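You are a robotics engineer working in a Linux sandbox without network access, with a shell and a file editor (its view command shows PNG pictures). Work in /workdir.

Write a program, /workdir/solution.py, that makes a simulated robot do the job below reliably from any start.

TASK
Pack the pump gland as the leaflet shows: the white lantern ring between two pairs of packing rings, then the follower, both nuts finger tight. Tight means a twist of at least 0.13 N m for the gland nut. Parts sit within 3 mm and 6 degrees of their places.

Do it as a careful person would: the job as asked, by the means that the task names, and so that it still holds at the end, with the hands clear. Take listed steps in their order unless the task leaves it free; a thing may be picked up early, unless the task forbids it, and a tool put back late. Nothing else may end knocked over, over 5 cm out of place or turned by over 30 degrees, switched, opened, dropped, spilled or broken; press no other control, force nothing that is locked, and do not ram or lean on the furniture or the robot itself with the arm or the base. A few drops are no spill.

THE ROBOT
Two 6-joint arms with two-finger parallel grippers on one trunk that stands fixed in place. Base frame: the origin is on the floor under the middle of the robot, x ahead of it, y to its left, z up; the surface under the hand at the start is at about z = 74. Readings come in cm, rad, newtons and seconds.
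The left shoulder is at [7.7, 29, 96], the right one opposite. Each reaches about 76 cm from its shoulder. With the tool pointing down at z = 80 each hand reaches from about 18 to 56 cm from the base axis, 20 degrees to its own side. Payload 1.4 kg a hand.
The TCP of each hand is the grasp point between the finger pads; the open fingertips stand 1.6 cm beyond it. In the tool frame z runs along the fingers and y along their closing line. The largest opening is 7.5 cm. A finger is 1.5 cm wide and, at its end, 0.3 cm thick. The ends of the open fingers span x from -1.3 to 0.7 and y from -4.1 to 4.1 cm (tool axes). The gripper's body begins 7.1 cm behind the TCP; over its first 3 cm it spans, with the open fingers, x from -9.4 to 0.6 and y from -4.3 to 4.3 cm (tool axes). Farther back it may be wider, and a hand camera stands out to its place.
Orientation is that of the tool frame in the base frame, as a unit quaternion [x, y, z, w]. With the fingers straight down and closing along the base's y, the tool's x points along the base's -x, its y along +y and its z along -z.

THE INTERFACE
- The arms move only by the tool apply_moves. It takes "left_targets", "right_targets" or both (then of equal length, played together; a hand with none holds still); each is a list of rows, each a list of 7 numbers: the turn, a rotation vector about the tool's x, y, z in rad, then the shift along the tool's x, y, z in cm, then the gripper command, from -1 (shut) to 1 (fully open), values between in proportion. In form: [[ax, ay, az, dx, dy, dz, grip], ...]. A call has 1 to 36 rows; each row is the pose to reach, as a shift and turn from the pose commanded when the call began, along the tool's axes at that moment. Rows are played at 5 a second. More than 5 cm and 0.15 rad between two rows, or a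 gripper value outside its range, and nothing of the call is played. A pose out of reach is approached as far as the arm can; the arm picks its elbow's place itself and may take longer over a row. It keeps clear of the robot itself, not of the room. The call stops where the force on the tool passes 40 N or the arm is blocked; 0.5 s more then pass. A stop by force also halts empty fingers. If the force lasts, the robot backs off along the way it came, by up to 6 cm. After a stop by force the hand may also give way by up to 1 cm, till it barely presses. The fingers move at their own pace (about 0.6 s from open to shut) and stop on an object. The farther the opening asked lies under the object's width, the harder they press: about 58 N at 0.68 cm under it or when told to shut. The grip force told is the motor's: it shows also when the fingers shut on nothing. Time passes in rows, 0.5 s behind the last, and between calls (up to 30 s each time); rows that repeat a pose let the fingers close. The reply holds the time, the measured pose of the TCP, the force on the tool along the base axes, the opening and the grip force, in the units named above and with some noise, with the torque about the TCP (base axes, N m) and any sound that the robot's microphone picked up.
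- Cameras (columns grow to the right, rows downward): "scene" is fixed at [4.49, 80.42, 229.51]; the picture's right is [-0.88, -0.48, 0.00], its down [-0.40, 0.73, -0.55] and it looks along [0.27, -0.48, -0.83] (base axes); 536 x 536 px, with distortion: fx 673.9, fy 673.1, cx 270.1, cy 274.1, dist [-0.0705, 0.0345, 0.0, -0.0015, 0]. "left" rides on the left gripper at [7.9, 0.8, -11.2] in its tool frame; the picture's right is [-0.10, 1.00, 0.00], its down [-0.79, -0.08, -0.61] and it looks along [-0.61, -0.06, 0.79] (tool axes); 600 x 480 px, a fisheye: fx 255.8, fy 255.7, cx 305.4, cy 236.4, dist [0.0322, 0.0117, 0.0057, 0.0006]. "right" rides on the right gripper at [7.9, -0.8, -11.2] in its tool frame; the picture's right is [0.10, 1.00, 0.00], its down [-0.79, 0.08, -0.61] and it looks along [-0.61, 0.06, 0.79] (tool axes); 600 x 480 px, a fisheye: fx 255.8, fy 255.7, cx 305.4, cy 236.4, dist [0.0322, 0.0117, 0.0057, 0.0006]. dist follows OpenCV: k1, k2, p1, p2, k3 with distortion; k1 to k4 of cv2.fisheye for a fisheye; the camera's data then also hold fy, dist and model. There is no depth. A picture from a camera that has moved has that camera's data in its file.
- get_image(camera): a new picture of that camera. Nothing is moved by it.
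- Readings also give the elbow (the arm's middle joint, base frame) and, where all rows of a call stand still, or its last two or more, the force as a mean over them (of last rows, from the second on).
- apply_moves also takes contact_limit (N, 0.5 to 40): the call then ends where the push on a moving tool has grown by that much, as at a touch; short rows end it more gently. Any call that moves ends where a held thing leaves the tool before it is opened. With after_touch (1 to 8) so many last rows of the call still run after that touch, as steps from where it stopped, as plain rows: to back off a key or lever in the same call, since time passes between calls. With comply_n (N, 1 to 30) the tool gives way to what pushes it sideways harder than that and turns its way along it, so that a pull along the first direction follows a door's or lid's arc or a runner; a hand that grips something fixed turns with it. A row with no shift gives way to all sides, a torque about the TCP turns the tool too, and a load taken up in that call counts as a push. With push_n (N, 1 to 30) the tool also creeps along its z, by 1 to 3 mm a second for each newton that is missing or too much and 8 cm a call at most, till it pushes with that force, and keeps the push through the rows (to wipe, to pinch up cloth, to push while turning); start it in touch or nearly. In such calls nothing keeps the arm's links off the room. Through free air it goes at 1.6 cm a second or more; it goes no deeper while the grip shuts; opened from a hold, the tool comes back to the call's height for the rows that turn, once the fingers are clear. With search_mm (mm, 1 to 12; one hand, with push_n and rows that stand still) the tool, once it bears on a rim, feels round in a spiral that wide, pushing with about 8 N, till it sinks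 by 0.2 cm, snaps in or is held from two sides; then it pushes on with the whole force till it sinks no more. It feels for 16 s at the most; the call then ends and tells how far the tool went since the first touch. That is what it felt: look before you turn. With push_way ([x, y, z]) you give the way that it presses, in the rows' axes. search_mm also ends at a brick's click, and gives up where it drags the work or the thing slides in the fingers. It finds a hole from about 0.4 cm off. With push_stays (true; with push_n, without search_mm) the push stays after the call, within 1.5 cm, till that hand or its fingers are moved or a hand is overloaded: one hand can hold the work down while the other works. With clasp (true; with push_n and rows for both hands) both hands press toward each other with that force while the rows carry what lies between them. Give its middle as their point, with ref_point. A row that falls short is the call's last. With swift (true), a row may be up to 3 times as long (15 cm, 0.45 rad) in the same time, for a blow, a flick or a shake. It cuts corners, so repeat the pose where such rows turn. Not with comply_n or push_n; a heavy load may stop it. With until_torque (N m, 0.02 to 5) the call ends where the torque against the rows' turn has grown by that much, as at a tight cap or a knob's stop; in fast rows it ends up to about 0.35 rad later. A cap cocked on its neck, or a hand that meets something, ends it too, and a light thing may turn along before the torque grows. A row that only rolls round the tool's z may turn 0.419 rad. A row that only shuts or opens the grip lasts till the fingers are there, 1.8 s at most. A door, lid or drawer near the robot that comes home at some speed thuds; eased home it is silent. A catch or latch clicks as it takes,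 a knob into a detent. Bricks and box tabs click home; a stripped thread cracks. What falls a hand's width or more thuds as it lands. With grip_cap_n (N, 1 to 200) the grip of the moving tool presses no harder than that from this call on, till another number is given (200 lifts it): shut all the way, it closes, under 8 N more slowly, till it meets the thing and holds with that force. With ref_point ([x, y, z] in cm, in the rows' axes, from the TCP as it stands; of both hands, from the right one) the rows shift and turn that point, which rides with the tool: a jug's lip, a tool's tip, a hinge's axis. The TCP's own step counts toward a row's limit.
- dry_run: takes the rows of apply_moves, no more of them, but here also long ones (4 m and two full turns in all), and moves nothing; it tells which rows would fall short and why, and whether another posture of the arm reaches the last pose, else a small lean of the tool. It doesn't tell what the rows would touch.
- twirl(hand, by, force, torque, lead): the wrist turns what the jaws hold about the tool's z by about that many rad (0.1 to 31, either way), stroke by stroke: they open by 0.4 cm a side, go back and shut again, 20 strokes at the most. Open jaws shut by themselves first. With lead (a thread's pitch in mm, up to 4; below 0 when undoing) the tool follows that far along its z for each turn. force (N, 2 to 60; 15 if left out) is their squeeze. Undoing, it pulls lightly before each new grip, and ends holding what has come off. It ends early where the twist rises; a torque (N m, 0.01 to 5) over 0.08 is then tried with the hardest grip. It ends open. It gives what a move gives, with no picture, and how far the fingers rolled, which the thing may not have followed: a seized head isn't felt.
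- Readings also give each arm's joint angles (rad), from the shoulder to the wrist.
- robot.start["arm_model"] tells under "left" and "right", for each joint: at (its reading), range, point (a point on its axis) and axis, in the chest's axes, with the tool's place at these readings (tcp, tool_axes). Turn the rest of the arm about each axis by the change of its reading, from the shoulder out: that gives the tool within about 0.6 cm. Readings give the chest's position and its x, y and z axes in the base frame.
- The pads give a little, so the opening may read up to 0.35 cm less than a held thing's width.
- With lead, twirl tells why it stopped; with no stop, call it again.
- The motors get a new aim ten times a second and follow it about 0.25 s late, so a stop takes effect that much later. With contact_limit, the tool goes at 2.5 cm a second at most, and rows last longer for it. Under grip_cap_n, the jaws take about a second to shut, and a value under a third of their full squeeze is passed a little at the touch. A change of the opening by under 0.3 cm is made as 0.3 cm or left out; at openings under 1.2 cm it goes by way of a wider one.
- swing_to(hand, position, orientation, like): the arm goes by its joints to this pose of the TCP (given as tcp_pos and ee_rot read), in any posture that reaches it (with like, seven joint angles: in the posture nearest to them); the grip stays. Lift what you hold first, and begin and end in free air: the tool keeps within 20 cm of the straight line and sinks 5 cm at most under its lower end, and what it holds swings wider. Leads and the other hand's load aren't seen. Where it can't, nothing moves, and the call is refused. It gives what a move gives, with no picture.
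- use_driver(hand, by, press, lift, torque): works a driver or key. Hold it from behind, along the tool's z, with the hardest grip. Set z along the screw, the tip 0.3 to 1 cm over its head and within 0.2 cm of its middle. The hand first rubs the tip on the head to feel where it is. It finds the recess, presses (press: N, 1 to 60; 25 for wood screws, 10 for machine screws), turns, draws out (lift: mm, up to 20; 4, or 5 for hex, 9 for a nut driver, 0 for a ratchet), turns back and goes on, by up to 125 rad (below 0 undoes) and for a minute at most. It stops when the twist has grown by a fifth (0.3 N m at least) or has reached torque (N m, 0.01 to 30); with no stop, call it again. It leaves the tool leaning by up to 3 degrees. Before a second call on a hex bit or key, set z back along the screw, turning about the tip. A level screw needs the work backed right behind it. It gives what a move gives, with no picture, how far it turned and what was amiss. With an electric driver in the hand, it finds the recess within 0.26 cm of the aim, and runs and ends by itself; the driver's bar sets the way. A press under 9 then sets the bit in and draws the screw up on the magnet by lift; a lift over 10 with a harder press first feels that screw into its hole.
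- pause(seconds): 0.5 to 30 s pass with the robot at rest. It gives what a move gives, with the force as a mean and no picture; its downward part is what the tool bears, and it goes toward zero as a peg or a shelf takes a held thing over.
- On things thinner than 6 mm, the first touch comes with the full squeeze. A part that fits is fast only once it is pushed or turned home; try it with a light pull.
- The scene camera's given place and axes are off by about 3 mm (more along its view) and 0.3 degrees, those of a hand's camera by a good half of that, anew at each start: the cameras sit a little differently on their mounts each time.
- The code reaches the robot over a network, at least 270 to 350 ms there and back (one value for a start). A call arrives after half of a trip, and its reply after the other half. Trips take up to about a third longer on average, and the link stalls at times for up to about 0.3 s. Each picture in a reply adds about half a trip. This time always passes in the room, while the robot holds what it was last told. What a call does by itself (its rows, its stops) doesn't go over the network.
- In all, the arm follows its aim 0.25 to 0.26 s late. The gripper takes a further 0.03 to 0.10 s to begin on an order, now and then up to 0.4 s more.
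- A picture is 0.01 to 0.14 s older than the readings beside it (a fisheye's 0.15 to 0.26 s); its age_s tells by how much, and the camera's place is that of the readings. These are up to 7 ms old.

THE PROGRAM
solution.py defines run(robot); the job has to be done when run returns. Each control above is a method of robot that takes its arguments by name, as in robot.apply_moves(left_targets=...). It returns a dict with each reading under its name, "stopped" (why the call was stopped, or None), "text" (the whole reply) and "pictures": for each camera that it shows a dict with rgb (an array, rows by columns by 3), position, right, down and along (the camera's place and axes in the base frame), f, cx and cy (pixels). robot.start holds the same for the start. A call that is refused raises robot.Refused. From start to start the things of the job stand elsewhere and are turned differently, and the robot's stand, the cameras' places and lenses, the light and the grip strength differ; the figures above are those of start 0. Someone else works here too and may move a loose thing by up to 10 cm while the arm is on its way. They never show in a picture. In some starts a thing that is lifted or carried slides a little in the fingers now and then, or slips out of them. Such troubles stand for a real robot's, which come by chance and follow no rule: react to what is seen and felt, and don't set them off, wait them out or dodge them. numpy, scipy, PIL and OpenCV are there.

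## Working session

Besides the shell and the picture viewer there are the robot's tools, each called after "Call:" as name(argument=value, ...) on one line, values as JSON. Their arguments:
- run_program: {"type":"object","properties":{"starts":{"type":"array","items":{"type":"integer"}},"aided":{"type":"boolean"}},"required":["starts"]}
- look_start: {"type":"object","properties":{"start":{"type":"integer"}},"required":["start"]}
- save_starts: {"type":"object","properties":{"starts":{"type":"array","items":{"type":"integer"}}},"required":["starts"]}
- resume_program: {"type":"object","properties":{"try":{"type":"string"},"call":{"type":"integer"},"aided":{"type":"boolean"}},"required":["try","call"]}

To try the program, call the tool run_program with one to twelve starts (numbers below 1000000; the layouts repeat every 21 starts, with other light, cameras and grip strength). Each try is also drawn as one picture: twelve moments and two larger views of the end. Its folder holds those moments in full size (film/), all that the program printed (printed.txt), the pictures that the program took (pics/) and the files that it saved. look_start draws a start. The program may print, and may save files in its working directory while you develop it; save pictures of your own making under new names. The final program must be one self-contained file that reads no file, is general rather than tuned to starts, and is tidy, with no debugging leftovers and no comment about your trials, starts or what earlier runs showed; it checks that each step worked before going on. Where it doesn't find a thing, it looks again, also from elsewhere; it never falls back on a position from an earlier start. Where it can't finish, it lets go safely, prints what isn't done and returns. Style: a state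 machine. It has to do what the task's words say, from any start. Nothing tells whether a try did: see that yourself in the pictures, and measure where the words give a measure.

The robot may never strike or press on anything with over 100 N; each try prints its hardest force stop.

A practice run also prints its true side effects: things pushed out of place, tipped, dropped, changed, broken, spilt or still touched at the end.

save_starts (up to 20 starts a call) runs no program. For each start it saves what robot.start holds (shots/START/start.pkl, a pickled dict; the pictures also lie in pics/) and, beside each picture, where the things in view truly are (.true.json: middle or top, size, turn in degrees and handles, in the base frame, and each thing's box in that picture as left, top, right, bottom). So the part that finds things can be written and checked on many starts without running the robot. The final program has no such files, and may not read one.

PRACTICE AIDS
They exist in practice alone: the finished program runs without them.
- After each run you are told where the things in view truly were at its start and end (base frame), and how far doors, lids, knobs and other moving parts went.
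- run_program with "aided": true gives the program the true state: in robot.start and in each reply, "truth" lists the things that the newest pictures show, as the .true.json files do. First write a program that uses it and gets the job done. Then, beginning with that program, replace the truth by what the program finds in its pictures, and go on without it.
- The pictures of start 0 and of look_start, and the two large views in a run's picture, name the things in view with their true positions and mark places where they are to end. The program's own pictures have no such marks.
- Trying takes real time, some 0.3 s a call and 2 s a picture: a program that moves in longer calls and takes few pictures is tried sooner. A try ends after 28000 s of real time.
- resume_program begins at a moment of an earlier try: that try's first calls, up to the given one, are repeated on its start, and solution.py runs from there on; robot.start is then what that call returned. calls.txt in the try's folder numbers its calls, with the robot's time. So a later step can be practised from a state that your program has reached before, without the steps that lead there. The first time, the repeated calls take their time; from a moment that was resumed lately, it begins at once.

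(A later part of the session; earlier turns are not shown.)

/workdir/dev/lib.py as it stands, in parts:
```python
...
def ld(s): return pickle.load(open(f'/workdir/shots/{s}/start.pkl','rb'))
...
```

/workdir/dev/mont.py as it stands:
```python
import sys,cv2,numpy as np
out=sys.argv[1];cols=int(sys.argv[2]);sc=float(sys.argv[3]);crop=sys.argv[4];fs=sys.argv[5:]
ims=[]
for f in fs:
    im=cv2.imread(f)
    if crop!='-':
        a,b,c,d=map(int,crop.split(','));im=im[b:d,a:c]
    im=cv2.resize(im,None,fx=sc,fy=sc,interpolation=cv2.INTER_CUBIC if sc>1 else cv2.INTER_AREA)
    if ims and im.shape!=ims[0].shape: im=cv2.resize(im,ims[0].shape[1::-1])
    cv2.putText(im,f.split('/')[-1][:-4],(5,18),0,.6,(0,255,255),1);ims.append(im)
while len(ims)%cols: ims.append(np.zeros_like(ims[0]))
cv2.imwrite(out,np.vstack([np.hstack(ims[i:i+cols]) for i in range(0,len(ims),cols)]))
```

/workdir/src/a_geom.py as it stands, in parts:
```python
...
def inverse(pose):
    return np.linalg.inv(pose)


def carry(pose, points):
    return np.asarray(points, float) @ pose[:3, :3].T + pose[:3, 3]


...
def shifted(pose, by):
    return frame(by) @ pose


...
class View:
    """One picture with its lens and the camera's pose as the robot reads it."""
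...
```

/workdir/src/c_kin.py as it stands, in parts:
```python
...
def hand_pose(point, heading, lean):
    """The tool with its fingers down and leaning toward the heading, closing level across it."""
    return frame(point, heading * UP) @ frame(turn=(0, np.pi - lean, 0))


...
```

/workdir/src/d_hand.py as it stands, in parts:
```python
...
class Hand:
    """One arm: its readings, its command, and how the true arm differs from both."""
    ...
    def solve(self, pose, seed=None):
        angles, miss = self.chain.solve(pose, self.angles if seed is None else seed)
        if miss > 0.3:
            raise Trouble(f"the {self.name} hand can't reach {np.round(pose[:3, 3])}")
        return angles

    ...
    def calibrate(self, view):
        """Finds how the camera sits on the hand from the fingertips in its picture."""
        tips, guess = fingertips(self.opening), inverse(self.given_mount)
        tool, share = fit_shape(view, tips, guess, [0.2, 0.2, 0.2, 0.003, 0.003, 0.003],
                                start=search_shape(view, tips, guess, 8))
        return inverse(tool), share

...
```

Call:
run_program(starts=[6], aided=true)

```text
start 6: the program ran to its end; ended at 182 s after 110 calls; force stops 1, the hardest at 40 N; side effects: none; picture: runs/006_start6/film.png
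truly, at the start (base frame, cm): packing ring middle [47.7, 7.3, 74.5], turned -102.0 degrees; packing ring middle [41.2, 14.7, 74.5], turned -90.0 degrees; lantern ring middle [64.9, 16.8, 74.7], turned -111.0 degrees; packing ring middle [54.3, 11.1, 74.5], turned -88.0 degrees; packing ring middle [55.9, 23.1, 74.5], turned -75.0 degrees; gland follower middle [65.8, -26.2, 75.3], turned -80.0 degrees; gland nut middle [46.0, -33.7, 74.5], turned -71.0 degrees; gland nut middle [50.9, -34.4, 74.5], turned -101.0 degrees
truly, at the end (base frame, cm): packing ring middle [47.7, 7.3, 74.5], turned -102.0 degrees; packing ring middle [41.1, 4.9, 74.5], turned -89.0 degrees; packing ring middle [54.0, -10.0, 79.3], turned -100.0 degrees; gland follower middle [65.8, -26.2, 75.3], turned -80.0 degrees; gland nut middle [46.0, -33.7, 74.5], turned -71.0 degrees; gland nut middle [50.9, -34.4, 74.5], turned -101.0 degrees; leaflet middle [81.7, -1.6, 87.3], turned -91.0 degrees
 open 4.32
   fit 0.98 [ 53.7  -10.48  86.79] tilt [ 0.99 -1.16]
   inhand [0.26 0.02 1.91]
   err [ 0.3   0.67 -0.62]
   moved to err [0.38 0.06 0.17] [[-2.0, 2.0, -23.0, -41.0, 8.0, -19.0], [-2.0, 86.0, 27.0, -6.0, 28.0, 15.0]]
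099_over t 159.3 pump 0.36 n339 jump [0. 0. 0.] off [ -7. -14.  46. -17. -24. -18.] slack [ 4.  0.  0.  0. -1.  2.] open 4.32
   fit 0.81 [53.62 -9.87 86.02] tilt [ 1.48 -2.47]
   inhand [0.26 0.02 1.91]
   err [0.38 0.06 0.15]
   moved to err [-0.11  0.31 -1.01] [[-2.0, 2.0, -23.0, -36.0, 8.0, -18.0], [-2.0, 86.0, 27.0, -6.0, 28.0, 15.0]]
101_over t 161.8 pump 0.33 n322 jump [0. 0. 0.] off [ -7. -14.  46. -17. -24. -18.] slack [ 4.  0.  0.  0. -1.  2.] open 4.32
   fit 0.98 [ 54.07 -10.1   87.21] tilt [-0.46 -1.4 ]
   inhand [0.26 0.02 1.92]
   err [-0.07  0.29 -1.04]
   moved to err [ 0.25 -0.02  0.05] [[-2.0, 2.0, -23.0, -36.0, 8.0, -18.0], [-2.0, 87.0, 27.0, -6.0, 28.0, 15.0]]
104_on t 166.5 pump 0.81 n331 jump [ 0.31  0.28 -0.04] off [-14. -12.  45. -18. -25. -19.] slack [ 2.  0.  0.  0.  2. -0.] open 4.32
   fit 1.00 [53.92 -9.7  84.58] tilt [ 1.13 -2.05]
   rel [-0.08  0.11 10.58] [-2.0, 0.7, 2.1]
t: 168.6
left_tcp_pos: [53.19, -9.89, 86.85]
left_ee_rot: [0.255, 0.9, -0.084, 0.344]
left_force: [-3.4, 2.6, 1.6]
left_mean force: [-2.99, 2.53, 1.48]
left_wrist_torque: [0.02, 0.09, 0.01]
left_gripper_width: 6.0
left_grasp_force: 0.0
left_joint angles: [0.731, 1.007, 0.0, 0.895, 0.529, 1.712, 0.126]
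left_elbow: [24.1, 13.8, 110.1]
right_tcp_pos: [27.79, -42.13, 100.1]
right_ee_rot: [0.172, 0.981, -0.015, 0.089]
right_force: [0.1, -0.3, -0.3]
right_mean force: [0.18, -0.13, 0.08]
right_wrist_torque: [0.0, 0.01, 0.0]
right_gripper_width: 7.49
right_grasp_force: 0.1
right_joint angles: [-0.501, -0.08, 0.0, 1.803, 1.243, 1.543, -0.152]
right_elbow: [5.89, -29.89, 122.3]
left joints allow a turn about the tool's z of: [2.094, -1.92]
chest position: [-0.0, 0.01, 96.01]
chest axes: [[1.0, 0.0, 0.0], [0.0, 1.0, 0.0], [0.0, 0.0, 1.0]]
stops so far: 1, the hardest at 40 N
106_open t 168.6 pump 0.82 n322 jump [-0.02  0.03 -0.01] off [-14. -13.  47. -19. -26. -19.] slack [ 2.  0.  0.  0.  2. -0.] open 6.0
[('packing ring', [47.7, 7.3, 74.5], 0), ('packing ring', [41.1, 4.9, 74.5], 0), ('lantern ring', [54.0, -10.0, 77.1], 0), ('packing ring', [54.0, -10.0, 78.3], 0), ('packing ring', [54.0, -10.0, 79.3], 0)]
110_end t 180.8 pump 0.83 n343 jump [-0.2   0.1  -0.15] off [ 12.   7.  -7.  11.  21. -11.] slack [-4.  0.  0.  0. -2. -2.] open 7.49
```

```bash
cd /workdir; cut -c1-260 runs/006_start6/printed.txt | grep -v "^left_\|^right_\|^chest" | head -150; ls runs/006_start6
```

```text
/workdir/runs/006_start6 ['src', 'shots', 'solution.py', 'dev', 'tools_mont.py', 'tmp', 'pics', 'start0', 'runs']
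[{'name': 'packing ring', 'centre': [47.7, 7.3, 74.5], 'size': [4.4, 4.4, 1.0], 'yaw': -102.0, 'tilt': 0, 'foot_top_z': [74.0, 75.0]}, {'name': 'packing ring', 'centre': [41.2, 14.7, 74.5], 'size': [4.4, 4.4, 1.0], 'yaw': -90.0, 'tilt': 0, 'foot_top_z': [74.0,
mount 0.9357142857142857 [0.04 0.3  0.46]
mount 0.9285714285714286 [0.01 0.18 0.07]
003_first t 6.4 pump 0.85 n334 jump [-0.26  0.59 -0.43] off [-11.  -5.  19.   5. -16. -11.] slack [-4.  0.  0.  0. -2.  2.] open 7.49
005_hover t 10.0 pump 0.91 n57 jump [0.14 0.2  0.08] off [-16.  -7.  20.   4. -15. -10.] slack [4. 0. 0. 0. 2. 2.] open 6.79
   fit 0.85 [47.59  7.49 73.82] tilt [-0.03 -0.06]
   down: corner [46.77  7.76 73.91] force [-6.6, 5.3, 14.5] trail [  5.  61.  14. -80.  14. -15.]
007_down t 12.9 pump 0.91 n53 jump [-0.06 -0.03  0.05] off [-15. -10.  22.   4. -17. -10.] slack [-3.  0.  0.  0. -0.  2.] open 6.79
   fit 0.93 [47.59  7.51 73.85] tilt [ 0.23 -0.3 ]
   corner [46.69  7.74 73.99] inhand [-0.01  0.24  2.28]
STOPPED 8 t: 15.1
left joints allow a turn about the tool's z of: [2.094, -2.094]
stops so far: 1, the hardest at 40 N
stopped in row 1 (left hand): the force on the tool passed its limit at 40 N (the readings are from after the stop); the commanded pose is now the measured one
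   shut 5.71 0.3
009_shut t 15.1 pump 0.87 n47 jump [-0.14  0.05 -0.09] off [-15. -10.  25.   5. -17. -11.] slack [-2.  0.  0.  0.  2.  1.] open 5.71
   fit 0.84 [47.52  7.58 73.89] tilt [ 0.31 -0.36]
   inhand [0.21 0.3  2.1 ]
011_over t 20.0 pump 0.27 n314 jump [0. 0. 0.] off [-15. -10.  25.   5. -17. -11.] slack [-4.  0.  0.  0. -2. -2.] open 0.05
   fit 0.04 [ 54.11 -10.38  89.12] tilt [-0.41  1.22]
   inhand [0.21 0.3  2.1 ]
   err [-0.11  0.57 -2.95]
   moved to err [-0.89 -0.6  -2.99] [[-0.0, -27.0, -23.0, -19.0, -15.0, -15.0], [9.0, 16.0, 15.0, 11.0, 23.0, 13.0]]
013_over t 22.4 pump 0.83 n312 jump [-0.01 -0.03 -0.32] off [-15.  -7.  30.  -1. -21. -15.] slack [4. 0. 0. 0. 2. 0.] open 0.05
   fit 0.13 [54.84 -9.25 88.77] tilt [1.67 0.04]
   inhand [0.3  0.29 2.17]
   err [-0.84 -0.56 -2.6 ]
   moved to err [-0.5   0.29 -3.22] [[-0.0, -27.0, -23.0, -19.0, -9.0, -15.0], [12.0, 10.0, 15.0, 11.0, 23.0, 12.0]]
015_over t 24.8 pump 0.81 n311 jump [-0.14 -0.12  0.02] off [-13. -12.  40.  -5. -24. -16.] slack [-4.  0.  0.  0.  2. -2.] open 0.05
   fit 0.09 [ 54.24 -10.15  89.26] tilt [2.85 0.99]
   inhand [0.17 0.32 2.07]
   err [-0.24  0.34 -3.09]
   moved to err [-0.21  0.34 -3.74] [[-0.0, -27.0, -23.0, -19.0, -9.0, -15.0], [12.0, 16.0, 15.0, 5.0, 23.0, 12.0]]
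017_over t 26.4 pump 0.81 n312 jump [ 0.02 -0.01  0.  ] off [-13. -15.  47. -11. -26. -18.] slack [ 1.  0.  0.  0.  2. -2.] open 0.05
   fit 0.07 [ 54.02 -10.05  89.81] tilt [3.14 1.32]
   inhand [0.29 0.29 2.15]
   err [-0.02  0.24 -3.64]
   moved to err [-0.22  0.47 -3.3 ] [[-0.0, -27.0, -23.0, -19.0, -9.0, -15.0], [12.0, 22.0, 15.0, 5.0, 23.0, 12.0]]
020_on t 30.0 pump 0.78 n303 jump [-0.06  0.05 -0.08] off [-13. -22.  62. -16. -25. -18.] slack [ 1.  0.  0.  0.  2. -1.] open 0.05
   fit 0.04 [ 54.48 -10.56  90.59] tilt [1.88 2.52]
   rel [ 0.48 -0.75 16.59] [-3.4, 2.8, 0.5]
t: 33.2
left joints allow a turn about the tool's z of: [0.0, 0.0]
stops so far: 1, the hardest at 40 N
022_open t 33.2 pump 0.84 n303 jump [ 0.   -0.   -0.09] off [-13. -25.  72. -23. -24. -17.] slack [ 0.  0.  0.  0. -1. -2.] open 6.02
[('packing ring', [47.7, 7.3, 74.5], 0), ('packing ring', [41.2, 14.7, 74.5], 0), ('lantern ring', [64.9, 16.8, 74.7], 0), ('packing ring', [54.3, 11.1, 74.5], 0), ('packing ring', [55.9, 23.1, 74.5], 0)]
025_hover t 39.8 pump 0.40 n48 jump [0. 0. 0.] off [-13. -25.  72. -23. -24. -17.] slack [4. 0. 0. 0. 2. 2.] open 6.72
   fit 0.08 [41.72 14.21 74.06] tilt [ 0.01 -0.01]
   down: corner [41.58 13.88 75.12] force [2.1, -0.4, 3.2] trail [  8.  88.   1. -48.  40.  12.]
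027_down t 43.1 pump 0.38 n37 jump [0. 0. 0.] off [-13. -25.  72. -23. -24. -17.] slack [-4.  0.  0.  0. -2. -2.] open 6.72
   fit 0.01 [41.49 14.02 73.92] tilt [ 0.01 -0.  ]
   corner [41.54 13.87 75.14] inhand [1.49 0.13 2.44]
   shut 0.07 0.0
029_shut t 47.2 pump 0.25 n231 jump [0. 0. 0.] off [-13. -25.  72. -23. -24. -17.] slack [-4.  0.  0.  0. -2. -2.] open 0.07
   fit 0.00 [41.49 14.02 73.92] tilt [ 0.01 -0.  ]
   inhand [1.47 0.16 2.46]
031_over t 52.4 pump 0.86 n285 jump [-0.16 -0.41  0.11] off [ -6. -23.  67. -26. -25. -18.] slack [-4.  0.  0.  0.  0. -2.] open 0.07
   fit 0.07 [ 53.54 -11.06  91.29] tilt [-1.89  1.57]
   inhand [1.53 0.14 2.49]
   err [ 0.46  1.25 -5.12]
   moved to err [ 0.17  0.38 -3.16] [[1.0, -21.0, -23.0, -31.0, -3.0, -14.0], [6.0, 28.0, 21.0, 1.0, 26.0, 13.0]]
033_over t 54.9 pump 0.20 n300 jump [0. 0. 0.] off [ -6. -23.  67. -26. -25. -18.] slack [4. 0. 0. 0. 2. 2.] open 0.07
   fit 0.07 [ 53.79 -10.15  89.34] tilt [-0.8 -0.5]
   inhand [1.46 0.16 2.46]
   err [ 0.21  0.34 -3.17]
   moved to err [ 0.06  0.48 -3.19] [[1.0, -21.0, -23.0, -31.0, -3.0, -14.0], [6.0, 34.0, 21.0, 1.0, 26.0, 13.0]]
035_over t 57.1 pump 0.84 n300 jump [0.31 0.35 0.07] off [-13. -24.  67. -27. -22. -19.] slack [4. 0. 0. 0. 2. 1.] open 0.07
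   fit 0.07 [54.2  -9.91 89.43] tilt [-0.93 -0.28]
   inhand [1.49 0.16 2.48]
   err [-0.2   0.1  -3.26]
   moved to err [-0.2   0.18 -2.59] [[1.0, -21.0, -23.0, -30.0, -3.0, -14.0], [6.0, 40.0, 21.0, 1.0, 26.0, 13.0]]
037_over t 59.5 pump 0.83 n304 jump [ 0.01  0.01 -0.03] off [-14. -24.  68. -27. -24. -20.] slack [ 2.  0.  0.  0.  2. -2.] open 0.07
   fit 0.01 [ 54.16 -10.01  88.78] tilt [-0.57 -0.17]
   inhand [1.45 0.16 2.45]
   err [-0.16  0.2  -2.61]
   moved to err [-0.15  0.39 -2.56] [[1.0, -21.0, -23.0, -30.0, -1.0, -14.0], [6.0, 46.0, 21.0, 1.0, 26.0, 13.0]]
040_on t 63.9 pump 0.86 n303 jump [ 0.02  0.   -0.01] off [-14. -23.  67. -27. -24. -20.] slack [ 3.  0.  0.  0.  2. -1.] open 0.07
   fit 0.02 [ 54.17 -10.21  88.73] tilt [-0.79  0.51]
   rel [ 0.17 -0.4  14.73] [-8.5, 7.4, -1.8]
042_low t 67.5 pump 0.85 n321 jump [ 0.07 -0.15  0.03] off [-13. -19.  60. -28. -23. -20.] slack [-4.  0.  0.  0. -2. -2.] open 0.07
   fit 0.11 [53.86 -9.99 84.46] tilt [ 0.38 -0.38]
   rel [-0.14 -0.18 10.46] [1.4, -0.7, 3.5]
t: 70.2
left joints allow a turn about the tool's z of: [2.269, -1.92]
stops so far: 1, the hardest at 40 N
044_open t 70.2 pump 0.83 n321 jump [-0.03 -0.   -0.09] off [-12. -17.  58. -26. -23. -20.] slack [-3.  0.  0.  0. -0. -1.] open 6.02
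[('packing ring', [47.7, 7.3, 74.5], 0), ('packing ring', [41.1, 4.9, 74.5], 0), ('lantern ring', [64.9, 16.8, 74.7], 0), ('packing ring', [54.3, 11.1, 74.5], 0), ('packing ring', [55.9, 23.1, 74.5], 0)]
047_hover t 76.8 pump 0.09 n64 jump [0. 0. 0.] off [-12. -17.  58. -26. -23. -20.] slack [3. 0. 0. 0. 2. 1.] open 6.72
   fit 0.77 [64.35 16.68 73.38] tilt [-0.49  0.13]
   down: corner [64.06 16.28 73.78] force [2.0, -0.1, 2.6] trail [  2.  81.   5. -40.  34. -26.]
049_down t 80.2 pump 0.22 n51 jump [0. 0. 0.] off [-12. -17.  58. -26. -23. -20.] slack [-3.  0.  0.  0. -1. -0.] open 6.72
   fit 0.74 [64.35 17.07 73.46] tilt [-1.    0.06]
   corner [63.95 16.31 73.72] inhand [0.59 0.84 1.93]
   shut 4.32 17.3
051_shut t 83.5 pump 0.22 n46 jump [0. 0. 0.] off [-12. -17.  58. -26. -23. -20.] slack [-3.  0.  0.  0. -1.  1.] open 4.32
   fit 0.80 [64.22 16.33 73.48] tilt [-1.11 -0.03]
   inhand [0.56 0.04 1.8 ]
053_over t 88.6 pump 0.81 n312 jump [-0.35 -0.28 -0.08] off [ -5. -17.  61. -24. -23. -20.] slack [-4.  0.  0.  0. -2. -2.] open 4.32
   fit 0.50 [ 53.19 -10.59  88.79] tilt [-0.89 -0.6 ]
   inhand [0.56 0.03 1.83]
   err [ 0.81  0.78 -2.62]
   moved to err [ 0.42  0.41 -1.87] [[0.0, -9.0, -23.0, -33.0, 4.0, -19.0], [3.0, 58.0, 21.0, -5.0, 29.0, 16.0]]
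055_over t 90.8 pump 0.21 n314 jump [0. 0. 0.] off [ -5. -17.  61. -24. -23. -20.] slack [ 4.  0.  0.  0. -0.  2.] open 4.32
   fit 0.22 [ 53.72 -10.15  87.89] tilt [ 0.11 -1.9 ]
   inhand [0.61 0.15 2.04]
   err [ 0.28  0.34 -1.72]
   moved to err [ 0.46  0.22 -1.3 ] [[0.0, -9.0, -23.0, -35.0, 4.0, -17.0], [3.0, 64.0, 21.0, -5.0, 29.0, 16.0]]
057_over t 93.2 pump 0.43 n319 jump [0. 0. 0.] off [ -5. -17.  61. -24. -23. -20.] slack [3. 0. 0. 0. 2. 0.] open 4.32
   fit 0.25 [53.68 -9.99 87.28] tilt [ 0.65 -2.52]
   inhand [0.62 0.14 2.05]
   err [ 0.32  0.18 -1.11]
   moved to err [ 0.44  0.22 -1.24] [[0.0, -9.0, -23.0, -35.0, 4.0, -17.0], [3.0, 70.0, 21.0, -5.0, 29.0, 16.0]]
059_over t 95.5 pump 0.21 n320 jump [0. 0. 0.] off [ -5. -17.  61. -24. -23. -20.] slack [3. 0. 0. 0. 2. 2.] open 4.32
   fit 0.27 [53.64 -9.98 87.21] tilt [ 0.93 -2.42]
   inhand [0.62 0.14 2.05]
   err [ 0.36  0.17 -1.04]
   moved to err [ 0.28  0.42 -1.11] [[0.0, -9.0, -23.0, -36.0, 4.0, -17.0], [3.0, 76.0, 21.0, -5.0, 29.0, 16.0]]
062_on t 99.8 pump 0.15 n323 jump [0. 0. 0.] off [ -5. -17.  61. -24. -23. -20.] slack [3. 0. 0. 0. 2. 0.] open 4.32
   fit 0.18 [ 53.69 -10.23  86.28] tilt [-2.1  -0.39]
   rel [-0.31 -0.42 12.28] [-2.5, 2.3, 1.8]
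t: 102.1
left joints allow a turn about the tool's z of: [2.094, -1.92]
stops so far: 1, the hardest at 40 N
064_open t 102.1 pump 0.23 n323 jump [0. 0. 0.] off [ -5. -17.  61. -24. -23. -20.] slack [ 3.  0.  0.  0.  2. -0.] open 6.0
[('packing ring', [47.7, 7.3, 74.5], 0), ('packing ring', [41.1, 4.9, 74.5], 0), ('lantern ring', [54.1, -10.1, 85.7], 13), ('packing ring', [54.3, 11.1, 74.5], 0), ('packing ring', [55.9, 23.1, 74.5], 0)]
067_hover t 108.1 pump 0.14 n298 jump [0. 0. 0.] off [ -5. -17.  61. -24. -23. -20.] slack [4. 0. 0. 0. 2. 1.] open 6.72
   fit 0.10 [53.34 11.75 73.8 ] tilt [ 0.03 -0.03]
   down: corner [52.24 12.12 73.48] force [-3.9, -1.0, 11.3] trail [ -2. 105.   4. -71.  23. -22.]
069_down t 111.2 pump 0.25 n227 jump [0. 0. 0.] off [ -5. -17.  61. -24. -23. -20.] slack [ 4.  0.  0.  0. -1.  1.] open 6.7
   fit 0.86 [53.2  10.94 73.34] tilt [ 0.34 -0.23]
   corner [52.22 12.13 73.49] inhand [-0.36 -0.76  2.56]
   shut 4.27 49.9
071_shut t 113.8 pump 0.23 n295 jump [0. 0. 0.] off [ -5. -17.  61. -24. -23. -20.] slack [ 4.  0.  0.  0. -0.  1.] open 4.27
   fit 0.87 [53.8  11.53 73.49] tilt [ 0.42 -0.55]
   inhand [-0.1  -0.02  2.35]
073_over t 119.0 pump 0.75 n338 jump [0.2  0.04 0.2 ] off [ -8. -17.  56. -25. -22. -19.] slack [-4.  0.  0.  0. -2. -2.] open 4.27
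   fit 0.81 [53.86 -9.76 86.7 ] tilt [ 0.87 -0.71]
   inhand [-0.12 -0.01  2.36]
   err [ 0.14 -0.05 -0.53]
   moved to err [-0.1   0.19 -0.39] [[1.0, -3.0, -23.0, -38.0, 6.0, -18.0], [2.0, 76.0, 27.0, -8.0, 30.0, 17.0]]
075_over t 121.5 pump 0.75 n332 jump [-0.01  0.03  0.01] off [ -8. -17.  54. -22. -22. -19.] slack [-3.  0.  0.  0.  1. -2.] open 4.27
   fit 0.93 [54.12 -9.96 86.62] tilt [ 0.48 -0.43]
   inhand [-0.12 -0.01  2.37]
   err [-0.12  0.15 -0.45]
   moved to err [ 0.18 -0.06  0.15] [[1.0, -3.0, -23.0, -38.0, 6.0, -18.0], [2.0, 76.0, 27.0, -8.0, 30.0, 17.0]]
077_over t 123.8 pump 0.72 n340 jump [ 0.04 -0.01 -0.02] off [ -9. -15.  50. -21. -23. -18.] slack [-2.  0.  0.  0.  2. -2.] open 4.27
   fit 0.76 [53.86 -9.77 86.04] tilt [ 1.29 -0.92]
   inhand [-0.12 -0.01  2.37]
   err [ 0.14 -0.04  0.13]
calls.txt
film
film.png
log.pkl
o_003_first.jpg
o_005_hover.jpg
o_007_down.jpg
o_009_shut.jpg
o_011_over.jpg
o_013_over.jpg
o_015_over.jpg
o_017_over.jpg
o_020_on.jpg
o_022_open.jpg
o_025_hover.jpg
o_027_down.jpg
o_029_shut.jpg
o_031_over.jpg
o_033_over.jpg
o_035_over.jpg
o_037_over.jpg
o_040_on.jpg
o_042_low.jpg
o_044_open.jpg
o_047_hover.jpg
o_049_down.jpg
o_051_shut.jpg
o_053_over.jpg
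o_055_over.jpg
o_057_over.jpg
o_059_over.jpg
o_062_on.jpg
o_064_open.jpg
o_067_hover.jpg
o_069_down.jpg
o_071_shut.jpg
o_073_over.jpg
o_075_over.jpg
o_077_over.jpg
o_079_over.jpg
o_082_on.jpg
o_084_low.jpg
o_086_open.jpg
o_089_hover.jpg
o_091_down.jpg
o_093_shut.jpg
o_095_over.jpg
o_097_over.jpg
o_099_over.jpg
o_101_over.jpg
o_104_on.jpg
o_106_open.jpg
o_110_end.jpg
pics
printed.txt
solution.py
```

View /workdir/runs/006_start6/film.png

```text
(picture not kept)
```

```bash
cd /workdir && python - <<'E'
import pickle,numpy as np
np.set_printoptions(precision=2,suppress=True,linewidth=200)
log=pickle.load(open('runs/006_start6/log.pkl','rb'))
for n,name,kw,rep in log:
    if name=='apply_moves' and (n<11 or 66<n<72 or 88<n<94):
        print(n,len(list(kw.values())[0]),rep['t'],rep['left_tcp_pos'],rep['left_force'],rep.get('left_mean force'),rep['left_wrist_torque'],rep['left_joint angles'],rep['left_gripper_width'],rep['left_grasp_force'])
E
cd runs/006_start6; python ../../dev/mont.py ../../tmp/m.png 3 0.6 - o_005_hover.jpg o_007_down.jpg o_009_shut.jpg o_071_shut.jpg o_079_over.jpg o_082_on.jpg o_084_low.jpg o_086_open.jpg o_062_on.jpg
```

```text
1 12 3.3 [29.65, 15.64, 101.61] [0.9, -0.3, 0.3] None [0.02, 0.01, 0.03] [0.476, 0.162, 0.0, 1.503, 1.463, 1.576, 0.461] 7.49 0.1
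2 11 6.4 [44.96, -0.01, 95.72] [-4.3, 3.8, 0.0] None [-0.02, 0.17, 0.03] [0.663, 0.552, 0.0, 1.246, 0.824, 1.599, 0.035] 7.49 0.1
4 10 10.0 [47.18, 7.71, 79.52] [-1.5, -0.3, 4.0] None [0.07, 0.07, 0.11] [0.497, 0.581, 0.0, 1.986, -0.119, 1.58, 0.01] 6.79 0.1
6 7 12.9 [46.64, 7.06, 75.81] [-6.6, 5.3, 14.5] None [-0.27, 0.38, -0.16] [0.52, 0.681, 0.0, 2.004, -0.23, 1.59, 0.005] 6.79 0.1
8 2 15.1 [46.89, 6.92, 75.93] [-2.6, 1.0, 3.1] [-5.5, 3.64, 14.29] [0.0, -0.05, 0.01] [0.518, 0.682, 0.0, 2.005, -0.248, 1.585, 0.005] 5.71 0.3
10 17 20.0 [52.79, -11.06, 91.25] [-5.8, 5.9, -0.8] None [-0.04, -0.04, -0.08] [0.744, 1.016, 0.0, 0.707, 0.693, 1.707, 0.175] 0.05 0.0
68 8 111.2 [53.25, 12.0, 75.77] [-3.9, -1.0, 11.3] None [0.35, 0.07, 0.26] [0.372, 0.782, 0.0, 1.806, -0.141, 1.599, 0.017] 6.7 0.0
70 2 113.8 [53.82, 11.79, 75.85] [-1.5, 0.9, 5.7] [-1.44, 0.23, 6.13] [-0.01, 0.17, 0.02] [0.372, 0.789, 0.0, 1.808, -0.178, 1.599, 0.017] 4.27 49.9
90 8 145.8 [54.73, 22.69, 75.65] [-7.6, 0.0, 13.0] None [0.25, 0.18, 0.23] [0.159, 0.754, 0.0, 1.862, -0.155, 1.607, 0.024] 6.74 0.0
92 2 149.1 [55.84, 22.5, 75.68] [-3.0, 0.6, 7.1] [-5.3, 0.56, 10.87] [-0.03, 0.16, 0.06] [0.159, 0.77, 0.0, 1.862, -0.227, 1.607, 0.021] 4.32 17.2
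```

View /workdir/tmp/m.png

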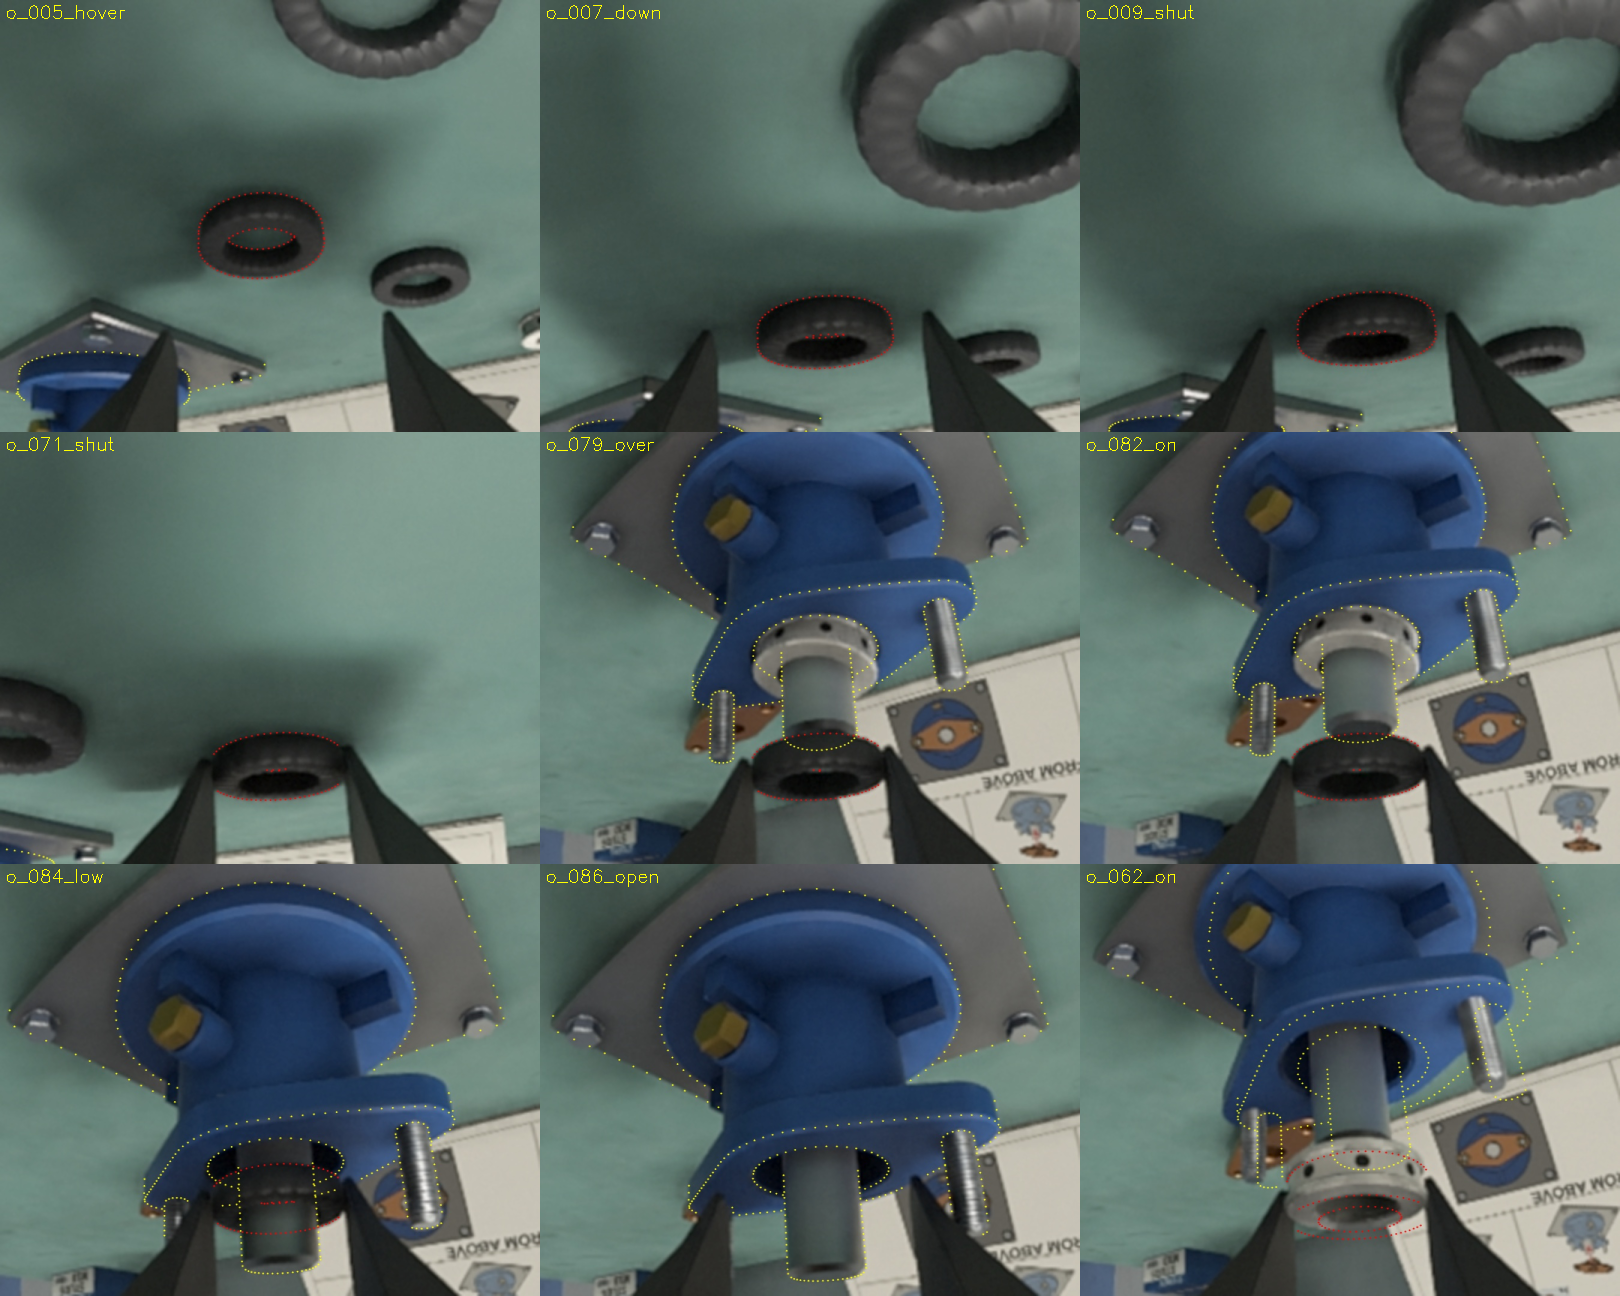

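```bash
cd /workdir && cat > tmp/c.py <<'E'
exec(open('dev/lib.py').read())
st=ld(6)
class R: start=st
H={h:Hand(R,h) for h in ('left','right')}
for run in ('004','006'):
  log=pickle.load(open(f'runs/{run}_start6/log.pkl','rb'))
  last=st
  for i,e in enumerate(log):
    if run=='004':
        rep=e['rep'];last={**last,**rep}
        if i<88: continue
        for h in ('left','right'):
          if h in (rep.get('pictures') or {}):
            H[h].opening=last[h+'_gripper_width']
            m,sh=H[h].calibrate(View(rep['pictures'][h]))
            print(run,i,h,H[h].opening,'%.2f'%sh,'tool shift',m[:3,3]-H[h].given_mount[:3,3], 'cam',(inverse(H[h].given_mount)@m)[:3,3])
c=H['right'].chain
for stud in ((54,-5.2),(55,-4.2),(54,-14.8),(54,-25.3)):
  rad=np.arctan2(stud[1]+30,stud[0]-6)
  for lean in (15,20,25,30,35,40):
    out=[]
    for d in (-90,-75,-60,-45,-30,0,30,45,60,75,90):
        P=hand_pose((0,0,0),rad+np.radians(d),np.radians(lean));P=shifted(P,np.r_[stud,85.5]-carry(P,[.6,0,1.6]))
        q,m=c.solve(P,np.array([rad,.8,1.1,.9,1.57,0]));out.append('%.2f'%q[2] if m<.05 else ' -- ')
    print(stud,lean,*out)
E
python tmp/c.py
```

```text
004 88 left 7.49 0.83 tool shift [-0.54  0.    0.16] cam [0.05 0.33 0.45]
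004 90 left 7.49 0.61 tool shift [-0.52 -0.01  0.15] cam [0.04 0.32 0.43]
004 93 left 7.49 0.81 tool shift [-0.51 -0.01  0.15] cam [0.04 0.32 0.43]
004 95 left 7.49 0.94 tool shift [-0.52 -0.01  0.19] cam [0.04 0.29 0.47]
004 97 left 7.49 0.95 tool shift [-0.51 -0.01  0.18] cam [0.04 0.3  0.45]
004 100 right 7.49 0.91 tool shift [-0.18  0.03 -0.03] cam [0.01 0.16 0.09]
004 102 right 7.49 0.93 tool shift [-0.18  0.03 -0.03] cam [0.01 0.17 0.09]
004 104 right 7.49 0.92 tool shift [-0.18  0.03 -0.04] cam [0.01 0.17 0.08]
004 107 right 7.49 0.91 tool shift [-0.18  0.03 -0.05] cam [0.01 0.18 0.07]
004 109 right 7.49 0.91 tool shift [-0.18  0.03 -0.06] cam [0.01 0.18 0.07]
004 111 right 7.49 0.93 tool shift [-0.18  0.03 -0.04] cam [0.01 0.17 0.08]
004 114 right 7.49 0.86 tool shift [-0.18  0.03 -0.05] cam [0.01 0.18 0.07]
004 116 right 7.49 0.91 tool shift [-0.18  0.03 -0.05] cam [0.02 0.18 0.07]
004 118 right 7.49 0.92 tool shift [-0.18  0.03 -0.06] cam [0.01 0.18 0.07]
004 122 left 7.49 0.94 tool shift [-0.52 -0.01  0.17] cam [0.04 0.31 0.45]
004 123 right 7.49 0.91 tool shift [-0.18  0.03 -0.04] cam [0.01 0.17 0.08]
004 126 left 7.49 0.94 tool shift [-0.52 -0.01  0.17] cam [0.04 0.31 0.45]
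004 127 right 0.0 0.44 tool shift [-0.08  0.02 -0.04] cam [0.01 0.08 0.02]
004 130 left 7.49 0.94 tool shift [-0.52 -0.01  0.17] cam [0.04 0.31 0.45]
004 131 right 3.79 0.89 tool shift [-0.25  0.04 -0.01] cam [0.01 0.2  0.15]
(54, -5.2) 15  --   --   --   --   --   --   --   --   --   --   -- 
(54, -5.2) 20  --   --   --  0.36 0.58 0.69 0.58 0.36  --   --   -- 
(54, -5.2) 25  --   --  0.45 0.75 0.89 0.99 0.89 0.75 0.45  --   -- 
(54, -5.2) 30  --   --  0.69 0.95 1.10 1.20 1.10 0.95 0.69  --   -- 
(54, -5.2) 35  --   --  0.85 1.11 1.26 1.38 1.26 1.11 0.84  --   -- 
(54, -5.2) 40  --   --  0.96 1.24 1.41 1.53 1.41 1.24 0.96  --   -- 
(55, -4.2) 15  --   --   --   --   --   --   --   --   --   --   -- 
(55, -4.2) 20  --   --   --   --   --  0.25  --   --   --   --   -- 
(55, -4.2) 25  --   --   --  0.48 0.71 0.84 0.71 0.48  --   --   -- 
(55, -4.2) 30  --   --  0.33 0.79 0.97 1.09 0.97 0.79 0.32  --   -- 
(55, -4.2) 35  --   --  0.65 0.98 1.16 1.28 1.16 0.98 0.65  --   -- 
(55, -4.2) 40  --   --  0.81 1.13 1.31 1.44 1.31 1.13 0.81  --   -- 
(54, -14.8) 15 0.58 0.68 0.75 0.80 0.84 0.87 0.84 0.80 0.75 0.68 0.58
(54, -14.8) 20 0.56 0.76 0.89 0.99 1.06 1.11 1.06 0.99 0.89 0.76 0.56
(54, -14.8) 25 0.53 0.83 1.01 1.14 1.23 1.30 1.23 1.14 1.01 0.82 0.53
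(54, -14.8) 30  --  0.88 1.11 1.27 1.38 1.46 1.38 1.27 1.11 0.88  -- 
(54, -14.8) 35  --  0.92 1.20 1.38 1.51 1.61 1.51 1.38 1.20 0.92  -- 
(54, -14.8) 40  --  0.96 1.28 1.49 1.63 1.74 1.63 1.49 1.27 0.96  -- 
(54, -25.3) 15 0.90 0.95 1.00 1.04 1.06 1.09 1.06 1.04 1.00 0.95 0.90
(54, -25.3) 20 0.89 1.01 1.10 1.18 1.23 1.28 1.23 1.18 1.10 1.01 0.89
(54, -25.3) 25 0.87 1.05 1.19 1.30 1.38 1.44 1.38 1.30 1.19 1.05 0.87
(54, -25.3) 30 0.85 1.09 1.28 1.42 1.51 1.59 1.51 1.42 1.28 1.09 0.84
(54, -25.3) 35 0.81 1.12 1.35 1.52 1.64 1.73 1.63 1.52 1.35 1.12 0.81
(54, -25.3) 40 0.76 1.15 1.42 1.61 1.75 1.85 1.75 1.61 1.42 1.15 0.76
```

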